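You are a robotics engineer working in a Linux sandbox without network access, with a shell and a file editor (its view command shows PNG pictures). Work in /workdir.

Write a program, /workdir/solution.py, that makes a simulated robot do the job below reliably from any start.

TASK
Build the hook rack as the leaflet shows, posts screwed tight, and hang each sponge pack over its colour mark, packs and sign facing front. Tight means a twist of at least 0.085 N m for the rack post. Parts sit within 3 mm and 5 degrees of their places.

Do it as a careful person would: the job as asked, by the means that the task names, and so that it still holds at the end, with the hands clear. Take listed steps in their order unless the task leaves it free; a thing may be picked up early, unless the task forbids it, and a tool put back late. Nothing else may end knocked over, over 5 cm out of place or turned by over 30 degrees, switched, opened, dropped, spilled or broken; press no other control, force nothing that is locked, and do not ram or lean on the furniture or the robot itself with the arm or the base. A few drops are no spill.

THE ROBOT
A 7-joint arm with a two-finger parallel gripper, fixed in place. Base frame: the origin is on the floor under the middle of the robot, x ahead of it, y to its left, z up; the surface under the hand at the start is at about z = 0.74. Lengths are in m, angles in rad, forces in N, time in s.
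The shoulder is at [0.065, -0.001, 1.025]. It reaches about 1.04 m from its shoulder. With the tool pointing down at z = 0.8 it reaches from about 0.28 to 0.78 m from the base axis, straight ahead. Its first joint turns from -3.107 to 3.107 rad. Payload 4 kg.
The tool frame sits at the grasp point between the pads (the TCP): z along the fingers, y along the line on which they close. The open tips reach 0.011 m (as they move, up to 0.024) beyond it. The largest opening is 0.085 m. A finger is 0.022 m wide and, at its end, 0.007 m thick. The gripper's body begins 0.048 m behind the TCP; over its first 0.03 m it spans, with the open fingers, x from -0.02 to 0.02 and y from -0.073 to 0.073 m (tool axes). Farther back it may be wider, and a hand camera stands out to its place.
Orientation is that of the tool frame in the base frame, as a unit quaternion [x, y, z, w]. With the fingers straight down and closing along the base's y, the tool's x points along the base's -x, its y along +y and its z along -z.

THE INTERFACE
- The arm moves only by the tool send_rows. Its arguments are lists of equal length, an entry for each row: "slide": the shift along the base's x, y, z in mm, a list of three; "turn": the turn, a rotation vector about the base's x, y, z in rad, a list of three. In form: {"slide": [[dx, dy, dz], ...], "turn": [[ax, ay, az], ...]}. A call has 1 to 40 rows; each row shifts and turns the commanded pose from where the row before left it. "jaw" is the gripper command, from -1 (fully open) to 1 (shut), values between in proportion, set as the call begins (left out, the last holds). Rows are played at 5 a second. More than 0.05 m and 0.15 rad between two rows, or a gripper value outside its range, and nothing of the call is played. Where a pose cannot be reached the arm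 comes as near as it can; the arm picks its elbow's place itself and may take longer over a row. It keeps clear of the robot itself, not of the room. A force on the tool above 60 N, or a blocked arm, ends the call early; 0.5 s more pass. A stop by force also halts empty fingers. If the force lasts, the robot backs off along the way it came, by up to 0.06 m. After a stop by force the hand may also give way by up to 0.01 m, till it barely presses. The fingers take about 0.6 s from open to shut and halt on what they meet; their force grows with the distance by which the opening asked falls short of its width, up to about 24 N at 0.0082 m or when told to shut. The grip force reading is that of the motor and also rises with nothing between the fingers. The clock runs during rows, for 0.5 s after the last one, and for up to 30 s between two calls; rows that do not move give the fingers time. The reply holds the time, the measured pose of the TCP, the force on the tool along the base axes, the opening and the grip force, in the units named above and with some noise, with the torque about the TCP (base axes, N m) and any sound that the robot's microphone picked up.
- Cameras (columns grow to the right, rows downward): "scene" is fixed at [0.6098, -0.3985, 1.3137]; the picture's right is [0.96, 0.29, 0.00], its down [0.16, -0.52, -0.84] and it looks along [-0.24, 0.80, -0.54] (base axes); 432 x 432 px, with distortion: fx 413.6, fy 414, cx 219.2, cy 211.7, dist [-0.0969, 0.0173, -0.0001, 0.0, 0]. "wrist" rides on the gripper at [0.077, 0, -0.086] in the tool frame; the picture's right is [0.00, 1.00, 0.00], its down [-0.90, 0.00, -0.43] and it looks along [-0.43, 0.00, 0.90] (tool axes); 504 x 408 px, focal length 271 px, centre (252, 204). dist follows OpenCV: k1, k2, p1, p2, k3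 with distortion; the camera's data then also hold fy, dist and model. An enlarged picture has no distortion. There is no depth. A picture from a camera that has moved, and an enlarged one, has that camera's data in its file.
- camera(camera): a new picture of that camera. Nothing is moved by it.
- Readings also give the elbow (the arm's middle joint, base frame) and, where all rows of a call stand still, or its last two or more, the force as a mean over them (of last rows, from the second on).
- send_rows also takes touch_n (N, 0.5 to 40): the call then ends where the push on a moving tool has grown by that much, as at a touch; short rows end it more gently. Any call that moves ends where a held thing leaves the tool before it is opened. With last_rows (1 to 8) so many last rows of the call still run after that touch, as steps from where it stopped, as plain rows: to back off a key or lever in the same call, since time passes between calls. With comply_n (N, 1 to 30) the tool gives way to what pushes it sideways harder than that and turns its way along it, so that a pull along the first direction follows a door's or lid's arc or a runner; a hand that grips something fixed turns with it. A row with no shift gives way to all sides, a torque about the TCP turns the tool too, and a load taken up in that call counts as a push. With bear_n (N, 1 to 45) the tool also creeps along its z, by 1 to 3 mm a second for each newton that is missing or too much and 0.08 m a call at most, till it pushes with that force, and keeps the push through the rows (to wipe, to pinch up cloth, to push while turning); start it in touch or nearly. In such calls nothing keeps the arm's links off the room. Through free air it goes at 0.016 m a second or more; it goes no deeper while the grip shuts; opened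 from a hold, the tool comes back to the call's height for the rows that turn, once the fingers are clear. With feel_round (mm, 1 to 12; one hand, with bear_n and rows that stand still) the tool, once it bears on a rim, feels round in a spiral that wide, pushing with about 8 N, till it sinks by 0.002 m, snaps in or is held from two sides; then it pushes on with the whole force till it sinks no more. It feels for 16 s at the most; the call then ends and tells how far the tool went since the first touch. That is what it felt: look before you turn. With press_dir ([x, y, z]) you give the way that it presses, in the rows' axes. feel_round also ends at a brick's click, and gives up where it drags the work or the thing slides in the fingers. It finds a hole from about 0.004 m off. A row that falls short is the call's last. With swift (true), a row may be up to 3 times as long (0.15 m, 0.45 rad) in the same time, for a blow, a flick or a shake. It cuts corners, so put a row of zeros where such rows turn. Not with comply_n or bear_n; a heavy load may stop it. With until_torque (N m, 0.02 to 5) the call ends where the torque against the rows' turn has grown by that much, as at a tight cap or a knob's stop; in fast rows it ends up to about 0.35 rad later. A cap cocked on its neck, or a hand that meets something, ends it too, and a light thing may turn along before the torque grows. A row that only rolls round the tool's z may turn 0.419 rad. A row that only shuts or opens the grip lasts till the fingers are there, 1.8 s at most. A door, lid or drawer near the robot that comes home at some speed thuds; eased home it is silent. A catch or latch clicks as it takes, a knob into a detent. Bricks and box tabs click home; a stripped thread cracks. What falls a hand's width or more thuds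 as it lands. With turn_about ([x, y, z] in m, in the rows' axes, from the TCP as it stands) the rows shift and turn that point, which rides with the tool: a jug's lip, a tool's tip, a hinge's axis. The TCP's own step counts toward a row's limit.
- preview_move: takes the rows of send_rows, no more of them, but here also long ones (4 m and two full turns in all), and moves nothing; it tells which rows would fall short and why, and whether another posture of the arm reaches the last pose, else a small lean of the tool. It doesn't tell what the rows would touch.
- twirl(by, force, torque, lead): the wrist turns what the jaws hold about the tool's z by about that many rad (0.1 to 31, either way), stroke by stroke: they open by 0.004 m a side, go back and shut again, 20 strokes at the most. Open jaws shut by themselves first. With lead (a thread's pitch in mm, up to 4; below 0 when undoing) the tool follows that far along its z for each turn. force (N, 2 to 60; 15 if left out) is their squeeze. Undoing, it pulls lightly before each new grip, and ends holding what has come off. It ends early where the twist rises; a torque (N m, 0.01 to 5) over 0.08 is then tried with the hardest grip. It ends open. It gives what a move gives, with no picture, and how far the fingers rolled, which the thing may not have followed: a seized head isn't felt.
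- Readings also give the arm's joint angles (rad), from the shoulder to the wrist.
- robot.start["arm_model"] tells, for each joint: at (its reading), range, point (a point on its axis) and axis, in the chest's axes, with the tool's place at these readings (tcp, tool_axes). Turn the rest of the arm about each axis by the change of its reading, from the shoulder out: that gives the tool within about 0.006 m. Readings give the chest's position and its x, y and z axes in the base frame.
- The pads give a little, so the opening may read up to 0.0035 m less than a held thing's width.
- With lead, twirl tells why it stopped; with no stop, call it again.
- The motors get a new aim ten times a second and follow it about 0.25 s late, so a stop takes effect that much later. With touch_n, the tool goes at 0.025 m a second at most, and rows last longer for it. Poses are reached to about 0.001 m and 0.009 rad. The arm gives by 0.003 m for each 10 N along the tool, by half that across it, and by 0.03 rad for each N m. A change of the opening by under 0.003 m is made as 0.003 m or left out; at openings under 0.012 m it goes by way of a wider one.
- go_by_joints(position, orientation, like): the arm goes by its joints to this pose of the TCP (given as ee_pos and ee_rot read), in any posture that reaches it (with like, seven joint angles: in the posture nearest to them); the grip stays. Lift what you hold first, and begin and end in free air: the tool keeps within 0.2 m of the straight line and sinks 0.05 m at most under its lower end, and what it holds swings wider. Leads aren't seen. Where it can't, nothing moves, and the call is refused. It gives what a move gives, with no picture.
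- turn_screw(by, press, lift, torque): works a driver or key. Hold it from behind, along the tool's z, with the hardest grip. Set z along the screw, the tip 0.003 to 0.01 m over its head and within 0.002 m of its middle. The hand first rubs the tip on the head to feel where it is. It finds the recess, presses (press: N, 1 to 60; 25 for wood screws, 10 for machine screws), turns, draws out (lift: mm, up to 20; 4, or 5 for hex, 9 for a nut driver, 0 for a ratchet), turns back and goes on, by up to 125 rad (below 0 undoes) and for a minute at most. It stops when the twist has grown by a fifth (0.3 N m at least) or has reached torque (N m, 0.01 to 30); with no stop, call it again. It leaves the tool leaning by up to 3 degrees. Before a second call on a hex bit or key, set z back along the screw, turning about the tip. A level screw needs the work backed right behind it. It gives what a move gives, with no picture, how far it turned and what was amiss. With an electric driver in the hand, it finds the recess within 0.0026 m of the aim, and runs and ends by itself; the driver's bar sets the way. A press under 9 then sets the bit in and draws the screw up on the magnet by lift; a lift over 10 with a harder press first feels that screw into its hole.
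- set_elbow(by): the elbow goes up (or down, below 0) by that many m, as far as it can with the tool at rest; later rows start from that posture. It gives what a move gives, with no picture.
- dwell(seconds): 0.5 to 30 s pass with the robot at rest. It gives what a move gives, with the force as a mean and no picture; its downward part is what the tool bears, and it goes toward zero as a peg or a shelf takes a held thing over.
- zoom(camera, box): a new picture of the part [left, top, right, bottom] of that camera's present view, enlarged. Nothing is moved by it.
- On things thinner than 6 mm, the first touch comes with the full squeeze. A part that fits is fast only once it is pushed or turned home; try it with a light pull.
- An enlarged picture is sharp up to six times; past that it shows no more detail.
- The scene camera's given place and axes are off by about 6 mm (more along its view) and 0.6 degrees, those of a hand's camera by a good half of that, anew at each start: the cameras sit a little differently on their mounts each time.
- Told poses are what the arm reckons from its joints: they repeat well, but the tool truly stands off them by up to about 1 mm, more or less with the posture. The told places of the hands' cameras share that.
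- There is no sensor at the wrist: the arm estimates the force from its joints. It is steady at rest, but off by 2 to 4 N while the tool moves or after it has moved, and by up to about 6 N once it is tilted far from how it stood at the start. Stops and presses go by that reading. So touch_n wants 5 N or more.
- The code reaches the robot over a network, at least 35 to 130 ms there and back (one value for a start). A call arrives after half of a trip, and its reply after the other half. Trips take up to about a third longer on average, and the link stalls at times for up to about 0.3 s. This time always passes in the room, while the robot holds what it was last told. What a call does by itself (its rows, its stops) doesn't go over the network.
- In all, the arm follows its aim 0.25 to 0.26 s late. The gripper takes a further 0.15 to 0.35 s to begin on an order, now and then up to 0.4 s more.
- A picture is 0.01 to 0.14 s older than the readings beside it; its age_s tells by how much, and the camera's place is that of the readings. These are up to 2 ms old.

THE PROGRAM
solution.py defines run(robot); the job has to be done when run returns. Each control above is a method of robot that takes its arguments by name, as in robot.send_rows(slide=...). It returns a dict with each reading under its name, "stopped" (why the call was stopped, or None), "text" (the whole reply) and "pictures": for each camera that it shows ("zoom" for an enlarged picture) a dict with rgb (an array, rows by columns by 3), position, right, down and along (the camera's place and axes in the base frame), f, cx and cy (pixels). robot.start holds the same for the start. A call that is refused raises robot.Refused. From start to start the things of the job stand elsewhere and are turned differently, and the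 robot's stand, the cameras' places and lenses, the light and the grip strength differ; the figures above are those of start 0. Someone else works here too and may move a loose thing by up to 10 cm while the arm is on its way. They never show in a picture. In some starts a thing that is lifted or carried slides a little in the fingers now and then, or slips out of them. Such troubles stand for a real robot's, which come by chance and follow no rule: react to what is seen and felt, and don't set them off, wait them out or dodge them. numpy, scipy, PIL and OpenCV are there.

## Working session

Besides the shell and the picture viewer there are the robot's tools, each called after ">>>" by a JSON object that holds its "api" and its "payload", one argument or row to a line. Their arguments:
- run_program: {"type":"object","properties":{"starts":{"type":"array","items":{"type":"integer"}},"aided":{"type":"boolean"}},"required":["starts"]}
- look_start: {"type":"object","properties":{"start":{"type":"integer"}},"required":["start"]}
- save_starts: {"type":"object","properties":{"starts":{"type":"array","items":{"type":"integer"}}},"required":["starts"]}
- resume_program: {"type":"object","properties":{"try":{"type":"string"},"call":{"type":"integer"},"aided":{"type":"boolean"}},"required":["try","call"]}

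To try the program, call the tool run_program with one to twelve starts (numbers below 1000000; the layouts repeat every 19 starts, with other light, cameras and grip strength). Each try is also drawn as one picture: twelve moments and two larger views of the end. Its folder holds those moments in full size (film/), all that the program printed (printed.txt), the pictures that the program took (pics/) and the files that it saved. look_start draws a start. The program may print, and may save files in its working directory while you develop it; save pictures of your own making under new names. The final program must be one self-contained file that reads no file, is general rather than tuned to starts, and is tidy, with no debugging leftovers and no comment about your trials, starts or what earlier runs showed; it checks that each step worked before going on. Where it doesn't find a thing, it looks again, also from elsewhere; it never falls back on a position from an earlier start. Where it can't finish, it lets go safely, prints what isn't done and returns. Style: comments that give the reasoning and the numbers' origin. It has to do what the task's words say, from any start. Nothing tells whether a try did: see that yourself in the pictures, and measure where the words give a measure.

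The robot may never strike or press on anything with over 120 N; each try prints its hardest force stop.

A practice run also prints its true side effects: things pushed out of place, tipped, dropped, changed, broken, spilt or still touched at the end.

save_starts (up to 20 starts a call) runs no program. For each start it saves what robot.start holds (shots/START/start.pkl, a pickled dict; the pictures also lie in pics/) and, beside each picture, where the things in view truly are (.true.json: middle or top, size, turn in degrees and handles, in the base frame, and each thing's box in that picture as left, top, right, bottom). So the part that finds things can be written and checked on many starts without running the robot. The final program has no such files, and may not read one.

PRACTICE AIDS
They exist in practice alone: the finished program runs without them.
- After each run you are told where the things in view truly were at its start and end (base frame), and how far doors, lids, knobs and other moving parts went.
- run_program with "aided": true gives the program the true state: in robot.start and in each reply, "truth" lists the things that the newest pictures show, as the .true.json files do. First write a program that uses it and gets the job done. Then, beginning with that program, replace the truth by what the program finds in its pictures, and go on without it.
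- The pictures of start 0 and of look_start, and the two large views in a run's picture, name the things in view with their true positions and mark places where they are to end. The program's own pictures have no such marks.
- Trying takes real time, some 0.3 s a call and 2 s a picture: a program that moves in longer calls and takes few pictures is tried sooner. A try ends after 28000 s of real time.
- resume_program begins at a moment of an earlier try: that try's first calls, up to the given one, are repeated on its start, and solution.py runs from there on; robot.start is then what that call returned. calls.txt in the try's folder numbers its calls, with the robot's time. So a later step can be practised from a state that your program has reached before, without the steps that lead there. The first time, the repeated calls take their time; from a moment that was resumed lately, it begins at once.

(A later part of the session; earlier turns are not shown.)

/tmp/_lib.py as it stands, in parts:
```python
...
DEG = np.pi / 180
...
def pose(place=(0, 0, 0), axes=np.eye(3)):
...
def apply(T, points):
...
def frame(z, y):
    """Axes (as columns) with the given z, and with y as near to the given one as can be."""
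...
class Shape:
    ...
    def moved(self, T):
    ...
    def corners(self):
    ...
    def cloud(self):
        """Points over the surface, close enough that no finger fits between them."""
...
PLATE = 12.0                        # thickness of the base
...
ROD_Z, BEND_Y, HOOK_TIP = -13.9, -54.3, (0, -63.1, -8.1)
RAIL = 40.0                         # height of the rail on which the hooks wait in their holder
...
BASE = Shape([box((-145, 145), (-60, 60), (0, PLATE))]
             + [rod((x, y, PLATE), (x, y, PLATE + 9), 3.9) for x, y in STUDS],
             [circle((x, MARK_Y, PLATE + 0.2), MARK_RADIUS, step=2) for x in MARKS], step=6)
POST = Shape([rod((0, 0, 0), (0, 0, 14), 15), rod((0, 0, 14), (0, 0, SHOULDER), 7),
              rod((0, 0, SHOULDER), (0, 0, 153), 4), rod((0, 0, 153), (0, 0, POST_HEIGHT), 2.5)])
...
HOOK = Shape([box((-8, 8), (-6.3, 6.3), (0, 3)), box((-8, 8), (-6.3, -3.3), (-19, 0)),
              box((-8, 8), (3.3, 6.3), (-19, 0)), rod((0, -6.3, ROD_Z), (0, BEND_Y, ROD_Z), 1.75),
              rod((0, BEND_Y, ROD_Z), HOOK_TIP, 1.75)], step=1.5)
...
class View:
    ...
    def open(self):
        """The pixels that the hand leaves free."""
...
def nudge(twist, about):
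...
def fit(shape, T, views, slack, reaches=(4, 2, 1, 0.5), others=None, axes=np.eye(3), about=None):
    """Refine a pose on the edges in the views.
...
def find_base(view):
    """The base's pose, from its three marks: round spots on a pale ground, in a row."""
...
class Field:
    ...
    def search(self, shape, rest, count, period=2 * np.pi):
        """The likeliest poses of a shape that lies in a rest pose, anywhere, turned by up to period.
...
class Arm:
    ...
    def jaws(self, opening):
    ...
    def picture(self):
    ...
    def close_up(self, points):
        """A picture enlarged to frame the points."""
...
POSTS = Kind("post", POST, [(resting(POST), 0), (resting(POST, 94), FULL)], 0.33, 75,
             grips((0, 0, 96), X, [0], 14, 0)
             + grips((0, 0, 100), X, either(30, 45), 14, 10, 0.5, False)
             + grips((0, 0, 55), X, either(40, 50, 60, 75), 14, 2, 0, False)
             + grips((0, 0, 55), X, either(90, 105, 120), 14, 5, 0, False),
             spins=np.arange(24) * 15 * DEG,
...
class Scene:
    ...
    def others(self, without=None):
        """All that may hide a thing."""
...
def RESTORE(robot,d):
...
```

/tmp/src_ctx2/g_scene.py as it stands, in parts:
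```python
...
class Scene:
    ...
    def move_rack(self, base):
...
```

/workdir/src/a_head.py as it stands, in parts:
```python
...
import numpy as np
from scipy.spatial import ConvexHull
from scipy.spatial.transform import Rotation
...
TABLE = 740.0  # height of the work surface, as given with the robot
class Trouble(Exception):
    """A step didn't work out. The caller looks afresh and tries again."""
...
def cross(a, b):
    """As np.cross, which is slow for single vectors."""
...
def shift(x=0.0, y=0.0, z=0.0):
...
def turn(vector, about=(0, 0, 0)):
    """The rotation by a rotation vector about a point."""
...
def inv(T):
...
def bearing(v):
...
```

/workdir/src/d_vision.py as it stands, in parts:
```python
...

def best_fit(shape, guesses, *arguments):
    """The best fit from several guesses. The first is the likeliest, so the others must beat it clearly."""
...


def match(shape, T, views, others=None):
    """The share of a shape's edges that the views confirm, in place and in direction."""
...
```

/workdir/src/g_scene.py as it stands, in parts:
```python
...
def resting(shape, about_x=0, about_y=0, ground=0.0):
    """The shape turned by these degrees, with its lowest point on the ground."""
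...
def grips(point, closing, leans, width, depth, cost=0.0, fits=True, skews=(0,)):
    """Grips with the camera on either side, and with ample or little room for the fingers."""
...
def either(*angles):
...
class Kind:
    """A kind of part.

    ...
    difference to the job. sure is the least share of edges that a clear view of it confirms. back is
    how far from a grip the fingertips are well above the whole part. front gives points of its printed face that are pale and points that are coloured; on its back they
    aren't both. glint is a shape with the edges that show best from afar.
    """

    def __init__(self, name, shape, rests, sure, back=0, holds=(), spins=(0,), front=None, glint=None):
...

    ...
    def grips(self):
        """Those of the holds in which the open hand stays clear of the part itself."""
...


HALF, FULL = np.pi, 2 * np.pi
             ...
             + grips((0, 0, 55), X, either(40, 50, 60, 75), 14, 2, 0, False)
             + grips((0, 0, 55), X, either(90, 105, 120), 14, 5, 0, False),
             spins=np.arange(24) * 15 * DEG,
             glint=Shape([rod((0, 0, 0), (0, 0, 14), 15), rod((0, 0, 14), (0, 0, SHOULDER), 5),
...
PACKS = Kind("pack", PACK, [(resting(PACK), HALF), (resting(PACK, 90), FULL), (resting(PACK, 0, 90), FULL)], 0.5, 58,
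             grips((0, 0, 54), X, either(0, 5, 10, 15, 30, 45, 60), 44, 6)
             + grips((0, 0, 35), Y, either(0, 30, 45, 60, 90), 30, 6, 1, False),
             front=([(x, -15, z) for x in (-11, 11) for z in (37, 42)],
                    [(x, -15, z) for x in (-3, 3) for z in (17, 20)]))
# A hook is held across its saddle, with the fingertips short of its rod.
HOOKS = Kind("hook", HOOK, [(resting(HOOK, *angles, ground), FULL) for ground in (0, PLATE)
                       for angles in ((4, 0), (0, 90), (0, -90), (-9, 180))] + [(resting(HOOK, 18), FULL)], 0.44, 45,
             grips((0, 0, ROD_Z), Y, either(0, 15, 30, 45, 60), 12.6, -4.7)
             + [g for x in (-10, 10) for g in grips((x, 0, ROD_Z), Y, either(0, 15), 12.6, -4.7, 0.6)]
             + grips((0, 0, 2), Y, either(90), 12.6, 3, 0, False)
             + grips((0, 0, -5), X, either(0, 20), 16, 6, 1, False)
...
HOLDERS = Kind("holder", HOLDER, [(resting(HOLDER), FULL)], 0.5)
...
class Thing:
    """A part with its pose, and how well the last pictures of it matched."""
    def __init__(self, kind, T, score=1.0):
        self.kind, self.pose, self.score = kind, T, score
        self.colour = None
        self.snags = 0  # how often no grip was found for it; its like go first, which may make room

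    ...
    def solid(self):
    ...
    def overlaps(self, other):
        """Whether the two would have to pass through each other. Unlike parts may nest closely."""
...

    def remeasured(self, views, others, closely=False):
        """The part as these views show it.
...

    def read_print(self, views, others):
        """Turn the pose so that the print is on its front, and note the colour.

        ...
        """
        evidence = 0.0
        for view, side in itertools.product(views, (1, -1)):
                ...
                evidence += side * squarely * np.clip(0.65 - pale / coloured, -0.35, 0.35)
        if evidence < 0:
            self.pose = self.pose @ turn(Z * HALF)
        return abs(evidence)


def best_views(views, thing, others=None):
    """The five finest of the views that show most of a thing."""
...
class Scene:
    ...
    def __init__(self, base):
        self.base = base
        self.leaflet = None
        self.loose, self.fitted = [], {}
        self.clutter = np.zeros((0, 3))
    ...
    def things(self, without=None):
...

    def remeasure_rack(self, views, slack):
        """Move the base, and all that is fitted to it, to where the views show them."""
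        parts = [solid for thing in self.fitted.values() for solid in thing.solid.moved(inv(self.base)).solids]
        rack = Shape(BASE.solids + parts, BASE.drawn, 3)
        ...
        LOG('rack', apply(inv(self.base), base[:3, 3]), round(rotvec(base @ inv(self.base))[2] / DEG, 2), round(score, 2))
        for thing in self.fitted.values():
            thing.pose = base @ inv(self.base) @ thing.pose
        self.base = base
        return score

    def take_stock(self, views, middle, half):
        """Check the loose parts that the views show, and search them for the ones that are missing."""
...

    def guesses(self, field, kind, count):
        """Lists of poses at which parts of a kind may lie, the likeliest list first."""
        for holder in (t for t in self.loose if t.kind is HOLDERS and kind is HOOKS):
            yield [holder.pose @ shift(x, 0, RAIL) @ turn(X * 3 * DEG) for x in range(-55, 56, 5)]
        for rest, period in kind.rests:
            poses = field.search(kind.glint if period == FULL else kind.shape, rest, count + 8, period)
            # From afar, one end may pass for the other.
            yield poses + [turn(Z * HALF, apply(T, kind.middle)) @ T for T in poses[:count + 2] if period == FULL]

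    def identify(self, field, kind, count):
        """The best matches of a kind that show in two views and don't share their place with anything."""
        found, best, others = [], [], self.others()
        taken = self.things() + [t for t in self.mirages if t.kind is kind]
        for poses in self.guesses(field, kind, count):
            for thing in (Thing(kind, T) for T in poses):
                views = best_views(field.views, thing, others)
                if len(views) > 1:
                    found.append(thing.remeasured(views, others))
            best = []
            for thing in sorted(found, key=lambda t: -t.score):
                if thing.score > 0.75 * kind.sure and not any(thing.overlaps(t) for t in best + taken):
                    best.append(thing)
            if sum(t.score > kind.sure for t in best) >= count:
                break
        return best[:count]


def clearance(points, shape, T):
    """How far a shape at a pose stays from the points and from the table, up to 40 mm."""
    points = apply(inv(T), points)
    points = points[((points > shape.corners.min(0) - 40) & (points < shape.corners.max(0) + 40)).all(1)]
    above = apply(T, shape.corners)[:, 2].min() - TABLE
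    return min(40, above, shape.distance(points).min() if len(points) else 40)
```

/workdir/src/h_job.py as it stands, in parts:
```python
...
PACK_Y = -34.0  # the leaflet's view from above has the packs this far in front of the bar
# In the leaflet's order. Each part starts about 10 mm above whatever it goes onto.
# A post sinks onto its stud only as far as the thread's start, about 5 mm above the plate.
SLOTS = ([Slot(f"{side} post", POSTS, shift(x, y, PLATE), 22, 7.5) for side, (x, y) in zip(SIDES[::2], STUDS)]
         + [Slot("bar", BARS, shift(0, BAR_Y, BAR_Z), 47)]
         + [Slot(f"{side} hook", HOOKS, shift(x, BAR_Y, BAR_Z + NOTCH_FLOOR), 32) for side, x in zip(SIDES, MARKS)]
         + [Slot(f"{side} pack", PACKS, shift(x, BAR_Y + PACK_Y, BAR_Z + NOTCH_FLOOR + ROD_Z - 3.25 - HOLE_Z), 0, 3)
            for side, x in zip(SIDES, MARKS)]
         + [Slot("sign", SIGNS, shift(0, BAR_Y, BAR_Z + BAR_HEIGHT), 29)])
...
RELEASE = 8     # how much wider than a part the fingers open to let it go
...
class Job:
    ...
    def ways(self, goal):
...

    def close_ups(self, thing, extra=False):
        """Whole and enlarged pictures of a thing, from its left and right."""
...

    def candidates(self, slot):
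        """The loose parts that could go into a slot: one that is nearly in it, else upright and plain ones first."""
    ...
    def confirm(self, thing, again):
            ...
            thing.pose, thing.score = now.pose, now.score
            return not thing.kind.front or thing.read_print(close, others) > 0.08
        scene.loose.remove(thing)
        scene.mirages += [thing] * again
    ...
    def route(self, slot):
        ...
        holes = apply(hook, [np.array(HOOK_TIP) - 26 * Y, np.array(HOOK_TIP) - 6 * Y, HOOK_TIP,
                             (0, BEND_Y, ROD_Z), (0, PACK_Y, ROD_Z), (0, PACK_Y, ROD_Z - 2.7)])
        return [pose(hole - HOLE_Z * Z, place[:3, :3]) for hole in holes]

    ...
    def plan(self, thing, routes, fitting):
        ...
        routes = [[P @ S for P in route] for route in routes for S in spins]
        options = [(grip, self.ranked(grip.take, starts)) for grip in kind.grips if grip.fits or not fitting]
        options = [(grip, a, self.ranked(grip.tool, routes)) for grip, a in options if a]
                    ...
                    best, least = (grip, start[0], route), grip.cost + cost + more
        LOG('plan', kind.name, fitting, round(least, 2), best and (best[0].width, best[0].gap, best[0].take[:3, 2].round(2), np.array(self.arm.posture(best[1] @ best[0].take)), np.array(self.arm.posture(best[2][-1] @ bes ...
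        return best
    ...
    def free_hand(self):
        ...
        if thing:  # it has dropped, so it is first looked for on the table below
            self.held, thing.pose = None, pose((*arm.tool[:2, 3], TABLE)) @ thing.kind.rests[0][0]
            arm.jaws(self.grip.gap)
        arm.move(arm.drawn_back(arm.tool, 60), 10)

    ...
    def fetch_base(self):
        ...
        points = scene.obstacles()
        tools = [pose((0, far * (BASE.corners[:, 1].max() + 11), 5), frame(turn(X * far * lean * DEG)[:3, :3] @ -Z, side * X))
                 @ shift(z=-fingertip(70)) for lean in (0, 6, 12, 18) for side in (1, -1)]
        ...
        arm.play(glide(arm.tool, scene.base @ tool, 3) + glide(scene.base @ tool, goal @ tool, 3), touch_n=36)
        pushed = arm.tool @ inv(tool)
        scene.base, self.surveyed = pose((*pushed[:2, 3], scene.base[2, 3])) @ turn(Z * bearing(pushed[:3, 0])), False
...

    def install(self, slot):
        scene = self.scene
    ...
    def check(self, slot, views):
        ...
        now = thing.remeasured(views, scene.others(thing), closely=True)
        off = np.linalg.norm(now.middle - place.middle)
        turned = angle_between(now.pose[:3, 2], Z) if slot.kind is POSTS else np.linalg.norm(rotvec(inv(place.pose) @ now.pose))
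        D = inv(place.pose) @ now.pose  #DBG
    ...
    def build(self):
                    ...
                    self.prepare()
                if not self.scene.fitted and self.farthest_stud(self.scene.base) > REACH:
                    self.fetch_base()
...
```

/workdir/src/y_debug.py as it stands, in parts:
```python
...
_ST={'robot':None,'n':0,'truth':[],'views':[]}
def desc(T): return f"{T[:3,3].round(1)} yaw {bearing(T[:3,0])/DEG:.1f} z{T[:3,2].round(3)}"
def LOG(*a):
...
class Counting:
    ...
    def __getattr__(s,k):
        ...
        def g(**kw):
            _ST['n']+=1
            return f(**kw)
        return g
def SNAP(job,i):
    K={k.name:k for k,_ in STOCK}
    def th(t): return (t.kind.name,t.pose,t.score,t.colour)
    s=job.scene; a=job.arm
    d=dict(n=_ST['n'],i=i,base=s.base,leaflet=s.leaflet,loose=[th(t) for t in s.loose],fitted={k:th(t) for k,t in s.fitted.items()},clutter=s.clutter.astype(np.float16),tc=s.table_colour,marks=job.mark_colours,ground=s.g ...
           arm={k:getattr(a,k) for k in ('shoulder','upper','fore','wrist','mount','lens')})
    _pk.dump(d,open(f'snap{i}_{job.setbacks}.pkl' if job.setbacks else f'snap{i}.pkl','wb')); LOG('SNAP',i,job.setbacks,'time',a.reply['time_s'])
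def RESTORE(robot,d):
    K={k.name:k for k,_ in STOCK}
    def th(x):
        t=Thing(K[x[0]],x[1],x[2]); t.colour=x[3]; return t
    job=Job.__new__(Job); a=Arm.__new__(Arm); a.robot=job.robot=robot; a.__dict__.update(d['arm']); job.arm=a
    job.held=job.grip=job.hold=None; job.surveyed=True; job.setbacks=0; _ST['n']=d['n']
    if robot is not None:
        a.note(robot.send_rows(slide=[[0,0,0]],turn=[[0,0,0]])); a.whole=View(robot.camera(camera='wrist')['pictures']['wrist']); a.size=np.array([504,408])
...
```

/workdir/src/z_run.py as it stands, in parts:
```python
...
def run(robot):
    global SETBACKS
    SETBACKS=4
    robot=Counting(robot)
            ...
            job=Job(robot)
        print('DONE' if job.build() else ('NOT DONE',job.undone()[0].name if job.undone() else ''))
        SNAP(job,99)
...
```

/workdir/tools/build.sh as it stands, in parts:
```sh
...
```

View /workdir/view/a.png

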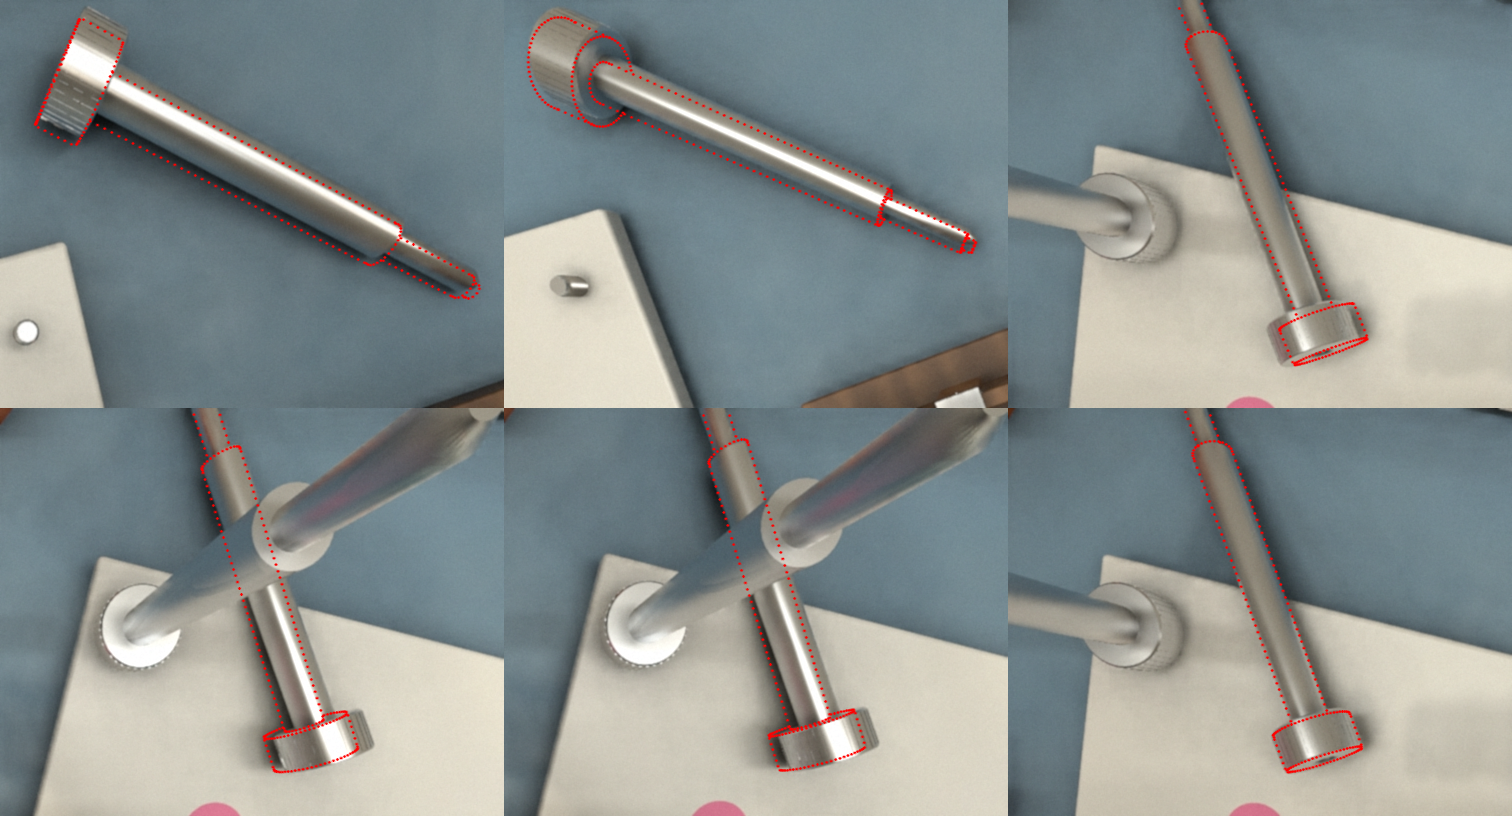

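```bash
cd /workdir && cat > /tmp/t5.py <<'P'
exec(open('/workdir/tools/dev.py').read())
def P(o,z): return pose(o,frame(np.array(z,float),Z))
job=RESTORE(None,load('/workdir/runs/015_start0/snap1_2.pkl')); sc=job.scene
sc.loose=[t for t in sc.loose if t.kind is not POSTS]; oth=sc.others()
ims=[]; rng=np.random.default_rng(0)
for lo,hi,T in ((89,94,P((630.8,295.5,754.3),(-.04,-1,-.07))),(123,131,P((432.9,392.9,756.7),(.34,.94,-.06))),(344,349,P((431,394.6,762),(.36,.93,-.1)))):
    V=[v for v in views_of('015_start0',lo,hi) if v.focal>300]
    t=time.time(); best=fit(POST,T,V,(3,3,6,6,6,3),(3,1.5,.7),oth); hist=[]
    for k in range(40):
        G=nudge(rng.normal(size=6)*[3,3,3,2*DEG,2*DEG,2*DEG],apply(best[0],POSTS.middle))@best[0]
        f=fit(POST,G,V,(3,3,6,6,6,3),(3,1.5,.7),oth)
        if f[1]>best[1]: best=f; hist.append((k,round(f[1],2)))
    print(desc(best[0]),hist,time.time()-t)
    ims+=[draw(v,[(POST,best[0])]) for v in V[:2]]
mont(ims,3,'/workdir/view/a.png',0.8)
P
python3 /tmp/t5.py
```

```text
[633.67 295.37 754.89] yaw -2.31 z[-0.04 -1.   -0.08] [(0, np.float64(0.53)), (30, np.float64(0.53))] 1.501875638961792
[432.59 393.77 766.83] yaw 158.40 z[ 0.34  0.93 -0.14] [(10, np.float64(0.46)), (11, np.float64(0.58)), (21, np.float64(0.58))] 2.100019693374634
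[432.48 393.78 767.48] yaw 159.31 z[ 0.34  0.93 -0.15] [(1, np.float64(0.47)), (2, np.float64(0.63)), (7, np.float64(0.64)), (11, np.float64(0.65))] 1.2821524143218994
```

View /workdir/view/a.png

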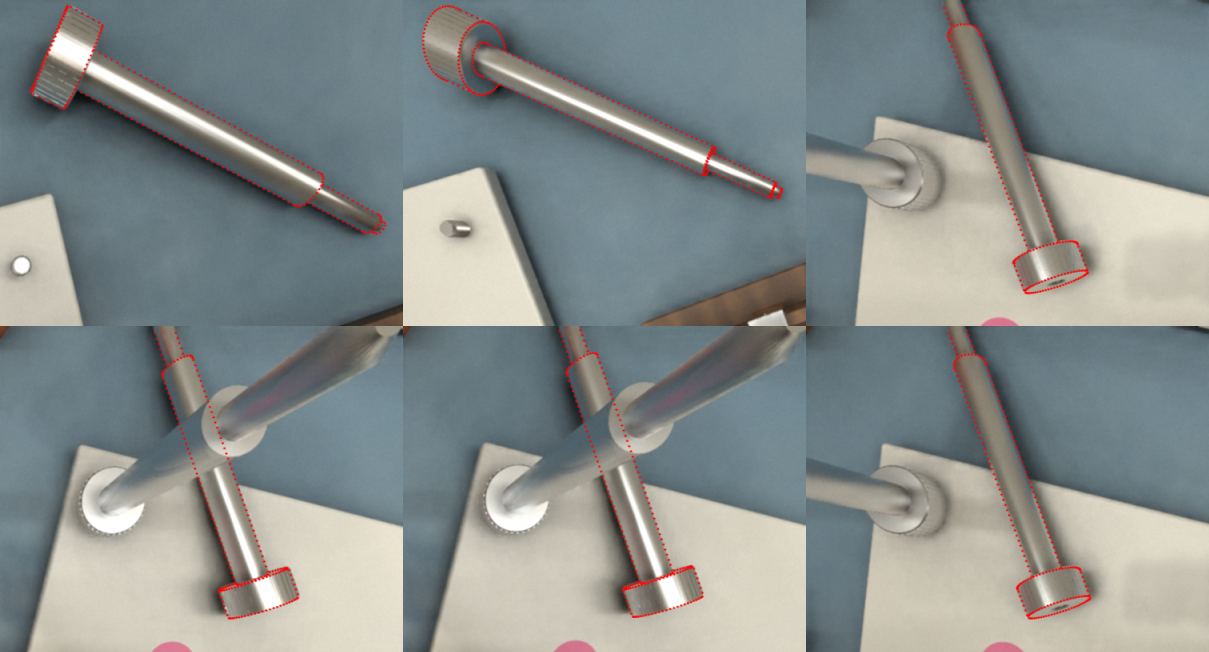

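```bash
cd /workdir && sed -n 66,77p runs/015_start14/calls.txt | cut -c1-260; cat > /tmp/t6.py <<'P'
exec(open('/workdir/tools/dev.py').read())
for v in views_of('015_start14',70,77):
    B=find_base(v); print(v.n,B is not None and desc(B))
P
python3 /tmp/t6.py; grep -n "rack \|stock" runs/015_start14/log.txt | head -6 | cut -c1-100
```

```text
66 106.8 s send_rows
67 111.5 s send_rows
68 114.9 s send_rows
69 121.8 s send_rows
70 124.0 s send_rows
71 126.1 s send_rows
72 127.3 s send_rows
73 130.6 s send_rows
74 130.7 s camera
75 133.4 s send_rows
76 133.6 s camera
77 136.5 s send_rows
74 [609.02 359.5  738.86] yaw -48.95 z[-0. -0.  1.]
76 [609.35 358.73 738.79] yaw -49.02 z[0. 0. 1.]
4:[65] stock sign464,320,766:0.76 bar534,128,748:0.74 pack450,472,785:0.71 pack411,285,785:0.68 pack
5:[76] rack [ 3.21  6.51 -0.03] 1.4 0.15
8:[132] stock sign464,320,765:0.74 bar534,128,749:0.73 pack411,285,785:0.72 pack450,472,785:0.71 pac
16:[164] rack [-0.57 11.88 -0.39] 3.47 0.69
18:[196] stock sign416,351,765:0.75 bar534,127,749:0.74 pack411,285,784:0.71 pack450,472,785:0.69 pa
35:[236] rack [ 0.01  0.38 -0.36] 0.79 0.79
```

```bash
cd /workdir && python3 - <<'P'
def sub(f,a,b,n=1):
    s=open(f).read(); assert s.count(a)>=1,(f,a); open(f,'w').write(s.replace(a,b,n))
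def between(f,a,b,new):
    s=open(f).read(); i=s.index(a); j=s.index(b,i); open(f,'w').write(s[:i]+new+s[j:])
sub('src/a_head.py','from scipy.spatial import ConvexHull','from scipy.optimize import linprog\nfrom scipy.spatial import ConvexHull')
between('src/d_vision.py','def best_fit(','def match(','''def best_fit(shape, guesses, *arguments, jolts=0):
    """The best fit from several guesses. The first is the likeliest, so the others must beat it clearly.

    Highlights and shadows run beside the true edges and may catch a fit; jolts of 3 mm shake it free.
    """
    fits = [fit(shape, T, *arguments) for T in guesses]
    T, score = fits[np.argmax([score + 0.03 * (i == 0) for i, (_, score) in enumerate(fits)])]
    size = np.repeat([3, 6 / np.ptp(shape.corners, axis=0).max()], 3)
    for jolt in np.random.default_rng(0).normal(size=(jolts, 6)) * size:
        other, better = fit(shape, nudge(jolt, apply(T, shape.corners.mean(0))) @ T, *arguments)
        if better > score + 0.015:
            T, score = other, better
    return T, score


''')
sub('src/g_scene.py','''    how far from a grip the fingertips are well above the whole part. front gives points of its printed face that are pale and points that are coloured; on its back they
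    aren't both. glint is a shape with the edges that show best from afar.
''','''    how far from a grip the fingertips are well above the whole part. front gives points of its
    printed face that are pale and points that are coloured; on its back they aren't both. glint is a
    shape with the edges that show best from afar.
''')
sub('src/g_scene.py','''             + grips((0, 0, 55), X, either(90, 105, 120), 14, 5, 0, False),
''','''             + grips((0, 0, 55), X, either(90, 105, 120, 135), 14, 5, 0, False)
             + [g for z in (32, 80, 100) for g in grips((0, 0, z), X, either(60, 90, 120, 140), 14, 4, 2, False)],
''')
sub('src/g_scene.py','''             + grips((0, 0, 35), Y, either(0, 30, 45, 60, 90), 30, 6, 1, False),
''','''             + grips((0, 0, 32), X, either(75, 90, 110, 130), 44, 6, 1, False, either(0, 15))
             + grips((0, 0, 35), Y, either(0, 30, 45, 60, 90, 110, 130), 30, 6, 1, False, either(0, 15)),
''')
sub('src/g_scene.py','''HOOKS = Kind("hook", HOOK, [(resting(HOOK, *angles, ground), FULL) for ground in (0, PLATE)
                       for angles in ((4, 0), (0, 90), (0, -90), (-9, 180))] + [(resting(HOOK, 18), FULL)], 0.44, 45,
''','''HOOKS = Kind("hook", HOOK, [(resting(HOOK, *angles), FULL) for angles in ((4, 0), (0, 90), (0, -90), (-9, 180))],
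             0.44, 45,
''')
sub('src/g_scene.py','''        self.colour = None
''','''        self.colour, self.faced = None, not kind.front  # faced: whether its front is told from its back
''')
between('src/g_scene.py','    def remeasured(','    def read_print(','''    def settled(self, steps):
        """The pose in which it would come to rest on the table and on some level boxes."""
        T, shape = self.pose, self.kind.shape
        for _ in range(2):
            points, middle = apply(T, np.vstack([shape.corners, shape.cloud[::7]])), apply(T, self.kind.middle)
            ground = np.max([np.where((np.abs(apply(inv(P), points)) < half)[:, :2].all(1), P[2, 3] + half[2], TABLE)
                             for P, half, _ in steps], axis=0)
            # As low as it can sink, tilting a little, with no point under the ground.
            rise = np.column_stack([np.ones(len(points)), np.cross(points - middle, Z)[:, :2]])
            lift, *tilt = linprog([1, 0, 0], -rise, points[:, 2] - ground,
                                  bounds=[(None, None), (-0.15, 0.15), (-0.15, 0.15)]).x
            T = shift(z=lift) @ turn((*tilt, 0), middle) @ T
        return T

    def remeasured(self, views, others, closely=False):
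        """The part as these views show it.

        From afar only a hook is taken to lean on things. A close look also tries the part further
        along its length, since a long part's edges match nearly as well when it has been shifted.
        """
        free = 6 if closely or self.kind is HOOKS else 1
        length = np.eye(3)[np.ptp(self.kind.shape.corners, axis=0).argmax()]
        guesses = [self.pose @ pose(d * length) for d in ((0, -6, 6, -12, 12) if closely else (0,))]
        return Thing(self.kind, *best_fit(self.kind.shape, guesses, views, (3, 3, free, free, free, 3),
                                          (3, 1.5, 0.7), others, jolts=25 * closely))

''')
between('src/g_scene.py','        """Turn the pose so that the print','        evidence = 0.0','''        """Turn the pose so that the print is on its front, if the views make that plain."""
''')
sub('src/g_scene.py','''        if evidence < 0:
            self.pose = self.pose @ turn(Z * HALF)
        return abs(evidence)
''','''        self.faced = abs(evidence) > 0.08  # a square view of one face is worth 0.35
        if self.faced and evidence < 0:
            self.pose = self.pose @ turn(Z * HALF)
''')
between('src/g_scene.py','    def guesses(','def clearance(','''    def guesses(self, field, kind, count):
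        """Lists of poses at which parts of a kind may lie, the likeliest list first."""
        holders = [thing for thing in self.loose if thing.kind is HOLDERS]
        for holder in holders if kind is HOOKS else []:
            yield [holder.pose @ shift(x, 0, RAIL) @ turn(X * 3 * DEG) for x in range(-55, 56, 5)]
        # The plate and the holder's foot are of one height.
        steps = BASE.moved(self.base).solids[:1] + [holder.solid.solids[0] for holder in holders]
        for height, (rest, period) in itertools.product((0, PLATE), kind.rests):
            poses = field.search(kind.glint if period == FULL else kind.shape, shift(z=height) @ rest, count + 8, period)
            # From afar, one end may pass for the other.
            poses += [turn(Z * HALF, apply(T, kind.middle)) @ T for T in poses[:count + 2] if period == FULL]
            settled = [Thing(kind, T).settled(steps) for T in poses]
            yield poses + [S for S, T in zip(settled, poses) if abs(apply(S, kind.middle) - apply(T, kind.middle))[2] > 2]

    def identify(self, field, kind, count):
        """The best matches of a kind that show in two views and don't share their place with anything."""
        others, taken = self.others(), self.things() + [t for t in self.mirages if t.kind is kind]

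        def measured(things, closely):
            seen = [(thing, best_views(field.views, thing, others)) for thing in things]
            return [thing.remeasured(views, others, closely) for thing, views in seen if len(views) > 1]

        def distinct(things, most):
            best = []
            for thing in sorted(things, key=lambda t: -t.score):
                if len(best) < most and not any(thing.overlaps(t) for t in best + taken):
                    best.append(thing)
            return best

        found = []
        for poses in self.guesses(field, kind, count):
            found = distinct(found + measured([Thing(kind, T) for T in poses], False), count + 3)
            if sum(t.score > 1.1 * kind.sure for t in found) >= count:
                return found[:count]
        # It may lean on something, in none of its usual ways.
        return [t for t in distinct(measured(found, True), count) if t.score > 0.75 * kind.sure]


''')
sub('src/g_scene.py','''    def remeasure_rack(self, views, slack):
        """Move the base, and all that is fitted to it, to where the views show them."""
''','''    def move_rack(self, base):
        for thing in self.fitted.values():
            thing.pose = base @ inv(self.base) @ thing.pose
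        self.base = base

    def remeasure_rack(self, views, slack):
        """Move the base, and all that is fitted to it, to where the views show them. Tells whether they do."""
''')
sub('src/g_scene.py','''        for thing in self.fitted.values():
            thing.pose = base @ inv(self.base) @ thing.pose
        self.base = base
        return score
''','''        self.adrift = score < 0.35  # a true match is about twice as good
        if self.adrift:
            raise Trouble("the rack isn't where it was")
        self.move_rack(base)
''')
sub('src/g_scene.py',' Tells whether they do."""','"""')
sub('src/g_scene.py','''        self.base = base
        self.leaflet = None
''','''        self.base, self.adrift = base, False  # adrift: the base has moved since it was measured
        self.leaflet = None
''')
# job
between('src/h_job.py','    def close_ups(','    def candidates(','''    def find_rack(self):
        """Look for the base again after it has moved."""
        arm, scene, views = self.arm, self.scene, []
        arm.jaws(85)
        for aside in (-110, 110):
            self.look_from(scene.base[:3, 3], -60, aside, 400)
            views.append(arm.picture())
        for base in (B for B in map(find_base, views) if B is not None):
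            scene.move_rack(pose((*base[:2, 3], scene.base[2, 3])) @ turn(Z * bearing(base[:3, 0])))
        scene.remeasure_rack(views, 3)
        self.survey(views)

    def close_ups(self, thing, extra=False):
        """Whole and enlarged pictures of a thing, from its left and right."""
        arm, whole, close = self.arm, [], []
        if arm.opening < 80:
            arm.jaws(85)
        side = np.sign(np.cross(thing.middle - arm.shoulder, arm.tool[:3, 3] - thing.middle)[2]) or 1
        for out, aside, pitch in [(-60, 90 * side, 15), (-60, -90 * side, 15)] + [(90, 0, 0)] * extra:
            self.look_from(thing.middle, out, aside, 220, pitch)
            whole.append(arm.picture())
            close.append(arm.close_up(thing.solid.corners))
        return whole, close

    def face(self, thing, views):
        """Tell a part's front from its back; if these views don't, by looking squarely at its faces."""
        arm, others = self.arm, self.scene.others(thing)
        thing.read_print(views, others)
        normal = apply(turn(-Z * bearing(thing.middle - arm.shoulder)), thing.pose[:3, 1])
        for out, aside, _ in sorted([170 * normal, -170 * normal], key=lambda v: v[0]):
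            if not thing.faced:
                self.look_from(thing.middle, out, aside, 220, 15 - out / 7)
                thing.read_print([arm.close_up(thing.solid.corners)], others)

''')
sub('src/h_job.py','''            return not thing.kind.front or thing.read_print(close, others) > 0.08
''','''            if not thing.faced:
                self.face(thing, close)
            return thing.faced
''')
between('src/h_job.py','        options = [(grip, self.ranked(grip.take','        LOG(\'plan\'','''        options = []
        for grip in (grip for grip in kind.grips if grip.fits or not fitting):
            cost, start = self.first_clear(kind, grip.take, self.ranked(grip.take, starts), points, grip.width, grip.gap)
            options.append((grip.cost + cost, grip, start))
        best, least = None, np.inf
        for cost, grip, start in sorted(options, key=lambda option: option[0]):
            if cost >= least - 0.3:  # no better one is to come, or hardly
                break
            more, route = self.first_clear(kind, grip.tool, self.ranked(grip.tool, routes), points,
                                           grip.width, grip.width + RELEASE)
            if cost + more < least:
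                best, least = (grip, start[0], route), cost + more
''')
sub('src/h_job.py','''thing.kind.rests[0][0]
''','''thing.kind.rests[0][0]
            thing.faced = not thing.kind.front
''')
sub('src/h_job.py','+ 11), 5), frame','+ 11), 3), frame')
between('src/h_job.py','        pushed = arm.tool @ inv(tool)','    def install(','''        scene.adrift = True
        self.move(pose(far * 6 * goal[:3, 1]) @ arm.tool, 4)
        self.move(shift(z=30) @ arm.tool, 10)
        self.find_rack()
        if self.farthest_stud(scene.base) > REACH:
            raise Trouble("the base is still too far away")

''')
sub('src/h_job.py','''                if not self.scene.fitted and''','''                if self.scene.adrift:
                    self.find_rack()
                if not self.scene.fitted and''')
sub('src/h_job.py','''                             (0, BEND_Y, ROD_Z), (0, PACK_Y, ROD_Z), (0, PACK_Y, ROD_Z - 2.7)])
''','''                             (0, BEND_Y, ROD_Z), (0, PACK_Y + SWAY, ROD_Z), (0, PACK_Y + SWAY, ROD_Z - 2.7)])
''')
sub('src/h_job.py','''# In the leaflet's order.''','''SWAY = -2.0     # a pack is let go this much further out, as it swings back when the hook takes its weight
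# In the leaflet's order.''')
sub('src/h_job.py','''        off = np.linalg.norm(now.middle - place.middle)
''','''        if slot.kind is PACKS:  # the hook dips by a millimetre under it
            place.pose = place.pose @ shift(0, -SWAY, -1)
        off = np.linalg.norm(now.middle - place.middle)
''')
# debug
sub('src/y_debug.py','''            _ST['n']+=1
            return f(**kw)
''','''            _ST['n']+=1
            job=_ST.get('job')
            if k=='send_rows' and job is not None:
                if job.held is None: _ST['fuse']=None
                elif _ST.get('fuse') is None:
                    _ST['fuse']=int(_RNG.integers(3,55)) if _RNG.random()<INJECT.get(job.held.kind.name,0) and _ST.get('drops',0)<INJECT.get('max',99) else 10**6
                elif 'touch_n' not in kw or job.held.kind is PACKS:
                    n=len(kw['slide'])
                    if n>_ST['fuse'] and n>3:
                        m=max(1,_ST['fuse']); f(slide=kw['slide'][:m],turn=kw['turn'][:m]); _ST['n']+=1
                        r=f(slide=[[0,0,0]]*3,turn=[[0,0,0]]*3,jaw=float(1-(job.grip.width+12)/42.5))
                        _ST['fuse']=10**6; _ST['drops']=_ST.get('drops',0)+1
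                        LOG('INJECT',job.held.kind.name,apply(inv(job.scene.base),1000*np.array(r['ee_pos'])).round())
                        return dict(r,stopped='test drop')
                    _ST['fuse']-=n
            return f(**kw)
''')
sub('src/y_debug.py',"def desc(T)","INJECT={}\n_RNG=np.random.default_rng()\ndef desc(T)")
sub('src/y_debug.py',"def th(t): return (t.kind.name,t.pose,t.score,t.colour)","def th(t): return (t.kind.name,t.pose,t.score,t.colour,t.faced)")
sub('src/y_debug.py',"t.colour=x[3]; return t","t.colour=x[3]; t.faced=x[4] if len(x)>4 else t.faced; return t")
sub('src/z_run.py',"        print('DONE'","        _ST['job']=job\n        print('DONE'")
P
sed -i 's/SETBACKS=4/SETBACKS=6/' src/z_run.py
cat > /tmp/t7.py <<'P'
exec(open('/workdir/tools/dev.py').read())
job=RESTORE(None,load('/workdir/runs/015_start0/snap1_2.pkl')); sc=job.scene
sc.loose=[t for t in sc.loose if t.kind is not POSTS]
views=views_of('015_start0',132,162,True)
c=sc.base[:3,3]
middle = pose((*c[:2], TABLE)) @ turn(Z * bearing(c - job.arm.shoulder)) @ shift(x=-30)
t=time.time(); f=sc.take_stock(views,middle,(340,520)); print(time.time()-t)
th=[t for t in sc.loose if t.kind is POSTS][0]; print(desc(th.pose),th.score)
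t=time.time(); job.plan(th,[job.route(SLOTS[1])],True)
for r in job.rests(th): p=job.plan(th,job.parking(th,r),False); print(time.time()-t)
P
python3 /tmp/t7.py
```

```text
stock sign375,275,765:0.68 bar326,208,747:0.63 pack426,596,783:0.74 pack184,341,784:0.64 pack285,488,784:0.61 holder564,116,759:0.66 hook548,103,769:0.52 hook577,68,768:0.53 hook519,136,768:0.49 post460,467,755:0.52
6.714785814285278
[432.95 394.36 766.48] yaw 162.13 z[ 0.34  0.93 -0.14] 0.5209463614128044
plan post True inf None
plan post False inf None
2.96035099029541
plan post False 4.5 (14, 30, array([ 0., -1., -0.]), array([681.75,   0.05,   1.34,   0.31]), array([674.8 ,   0.1 ,   1.28,   0.73]))
6.0192646980285645
```

```bash
cd /workdir && bash tools/build.sh && cat > tools/brief.sh <<'E'
#!/bin/bash
# brief.sh RUN : troubles, injections and the worst checks of each start
for d in /workdir/runs/$1_*; do echo "== $(basename $d)"; grep -E "TROUBLE|INJECT|flipped|missed|Error" $d/log.txt | cut -c1-110
grep CHECK $d/log.txt | sed 's/.*CHECK //' | awk '{n=$1; if($2!~/^\[/) n=substr($1,1,1) $2; printf "%s %s/%s ", n, $(NF-2), $(NF-1)} END{print ""}'; done
E
```

```text
1805 solution.py
```

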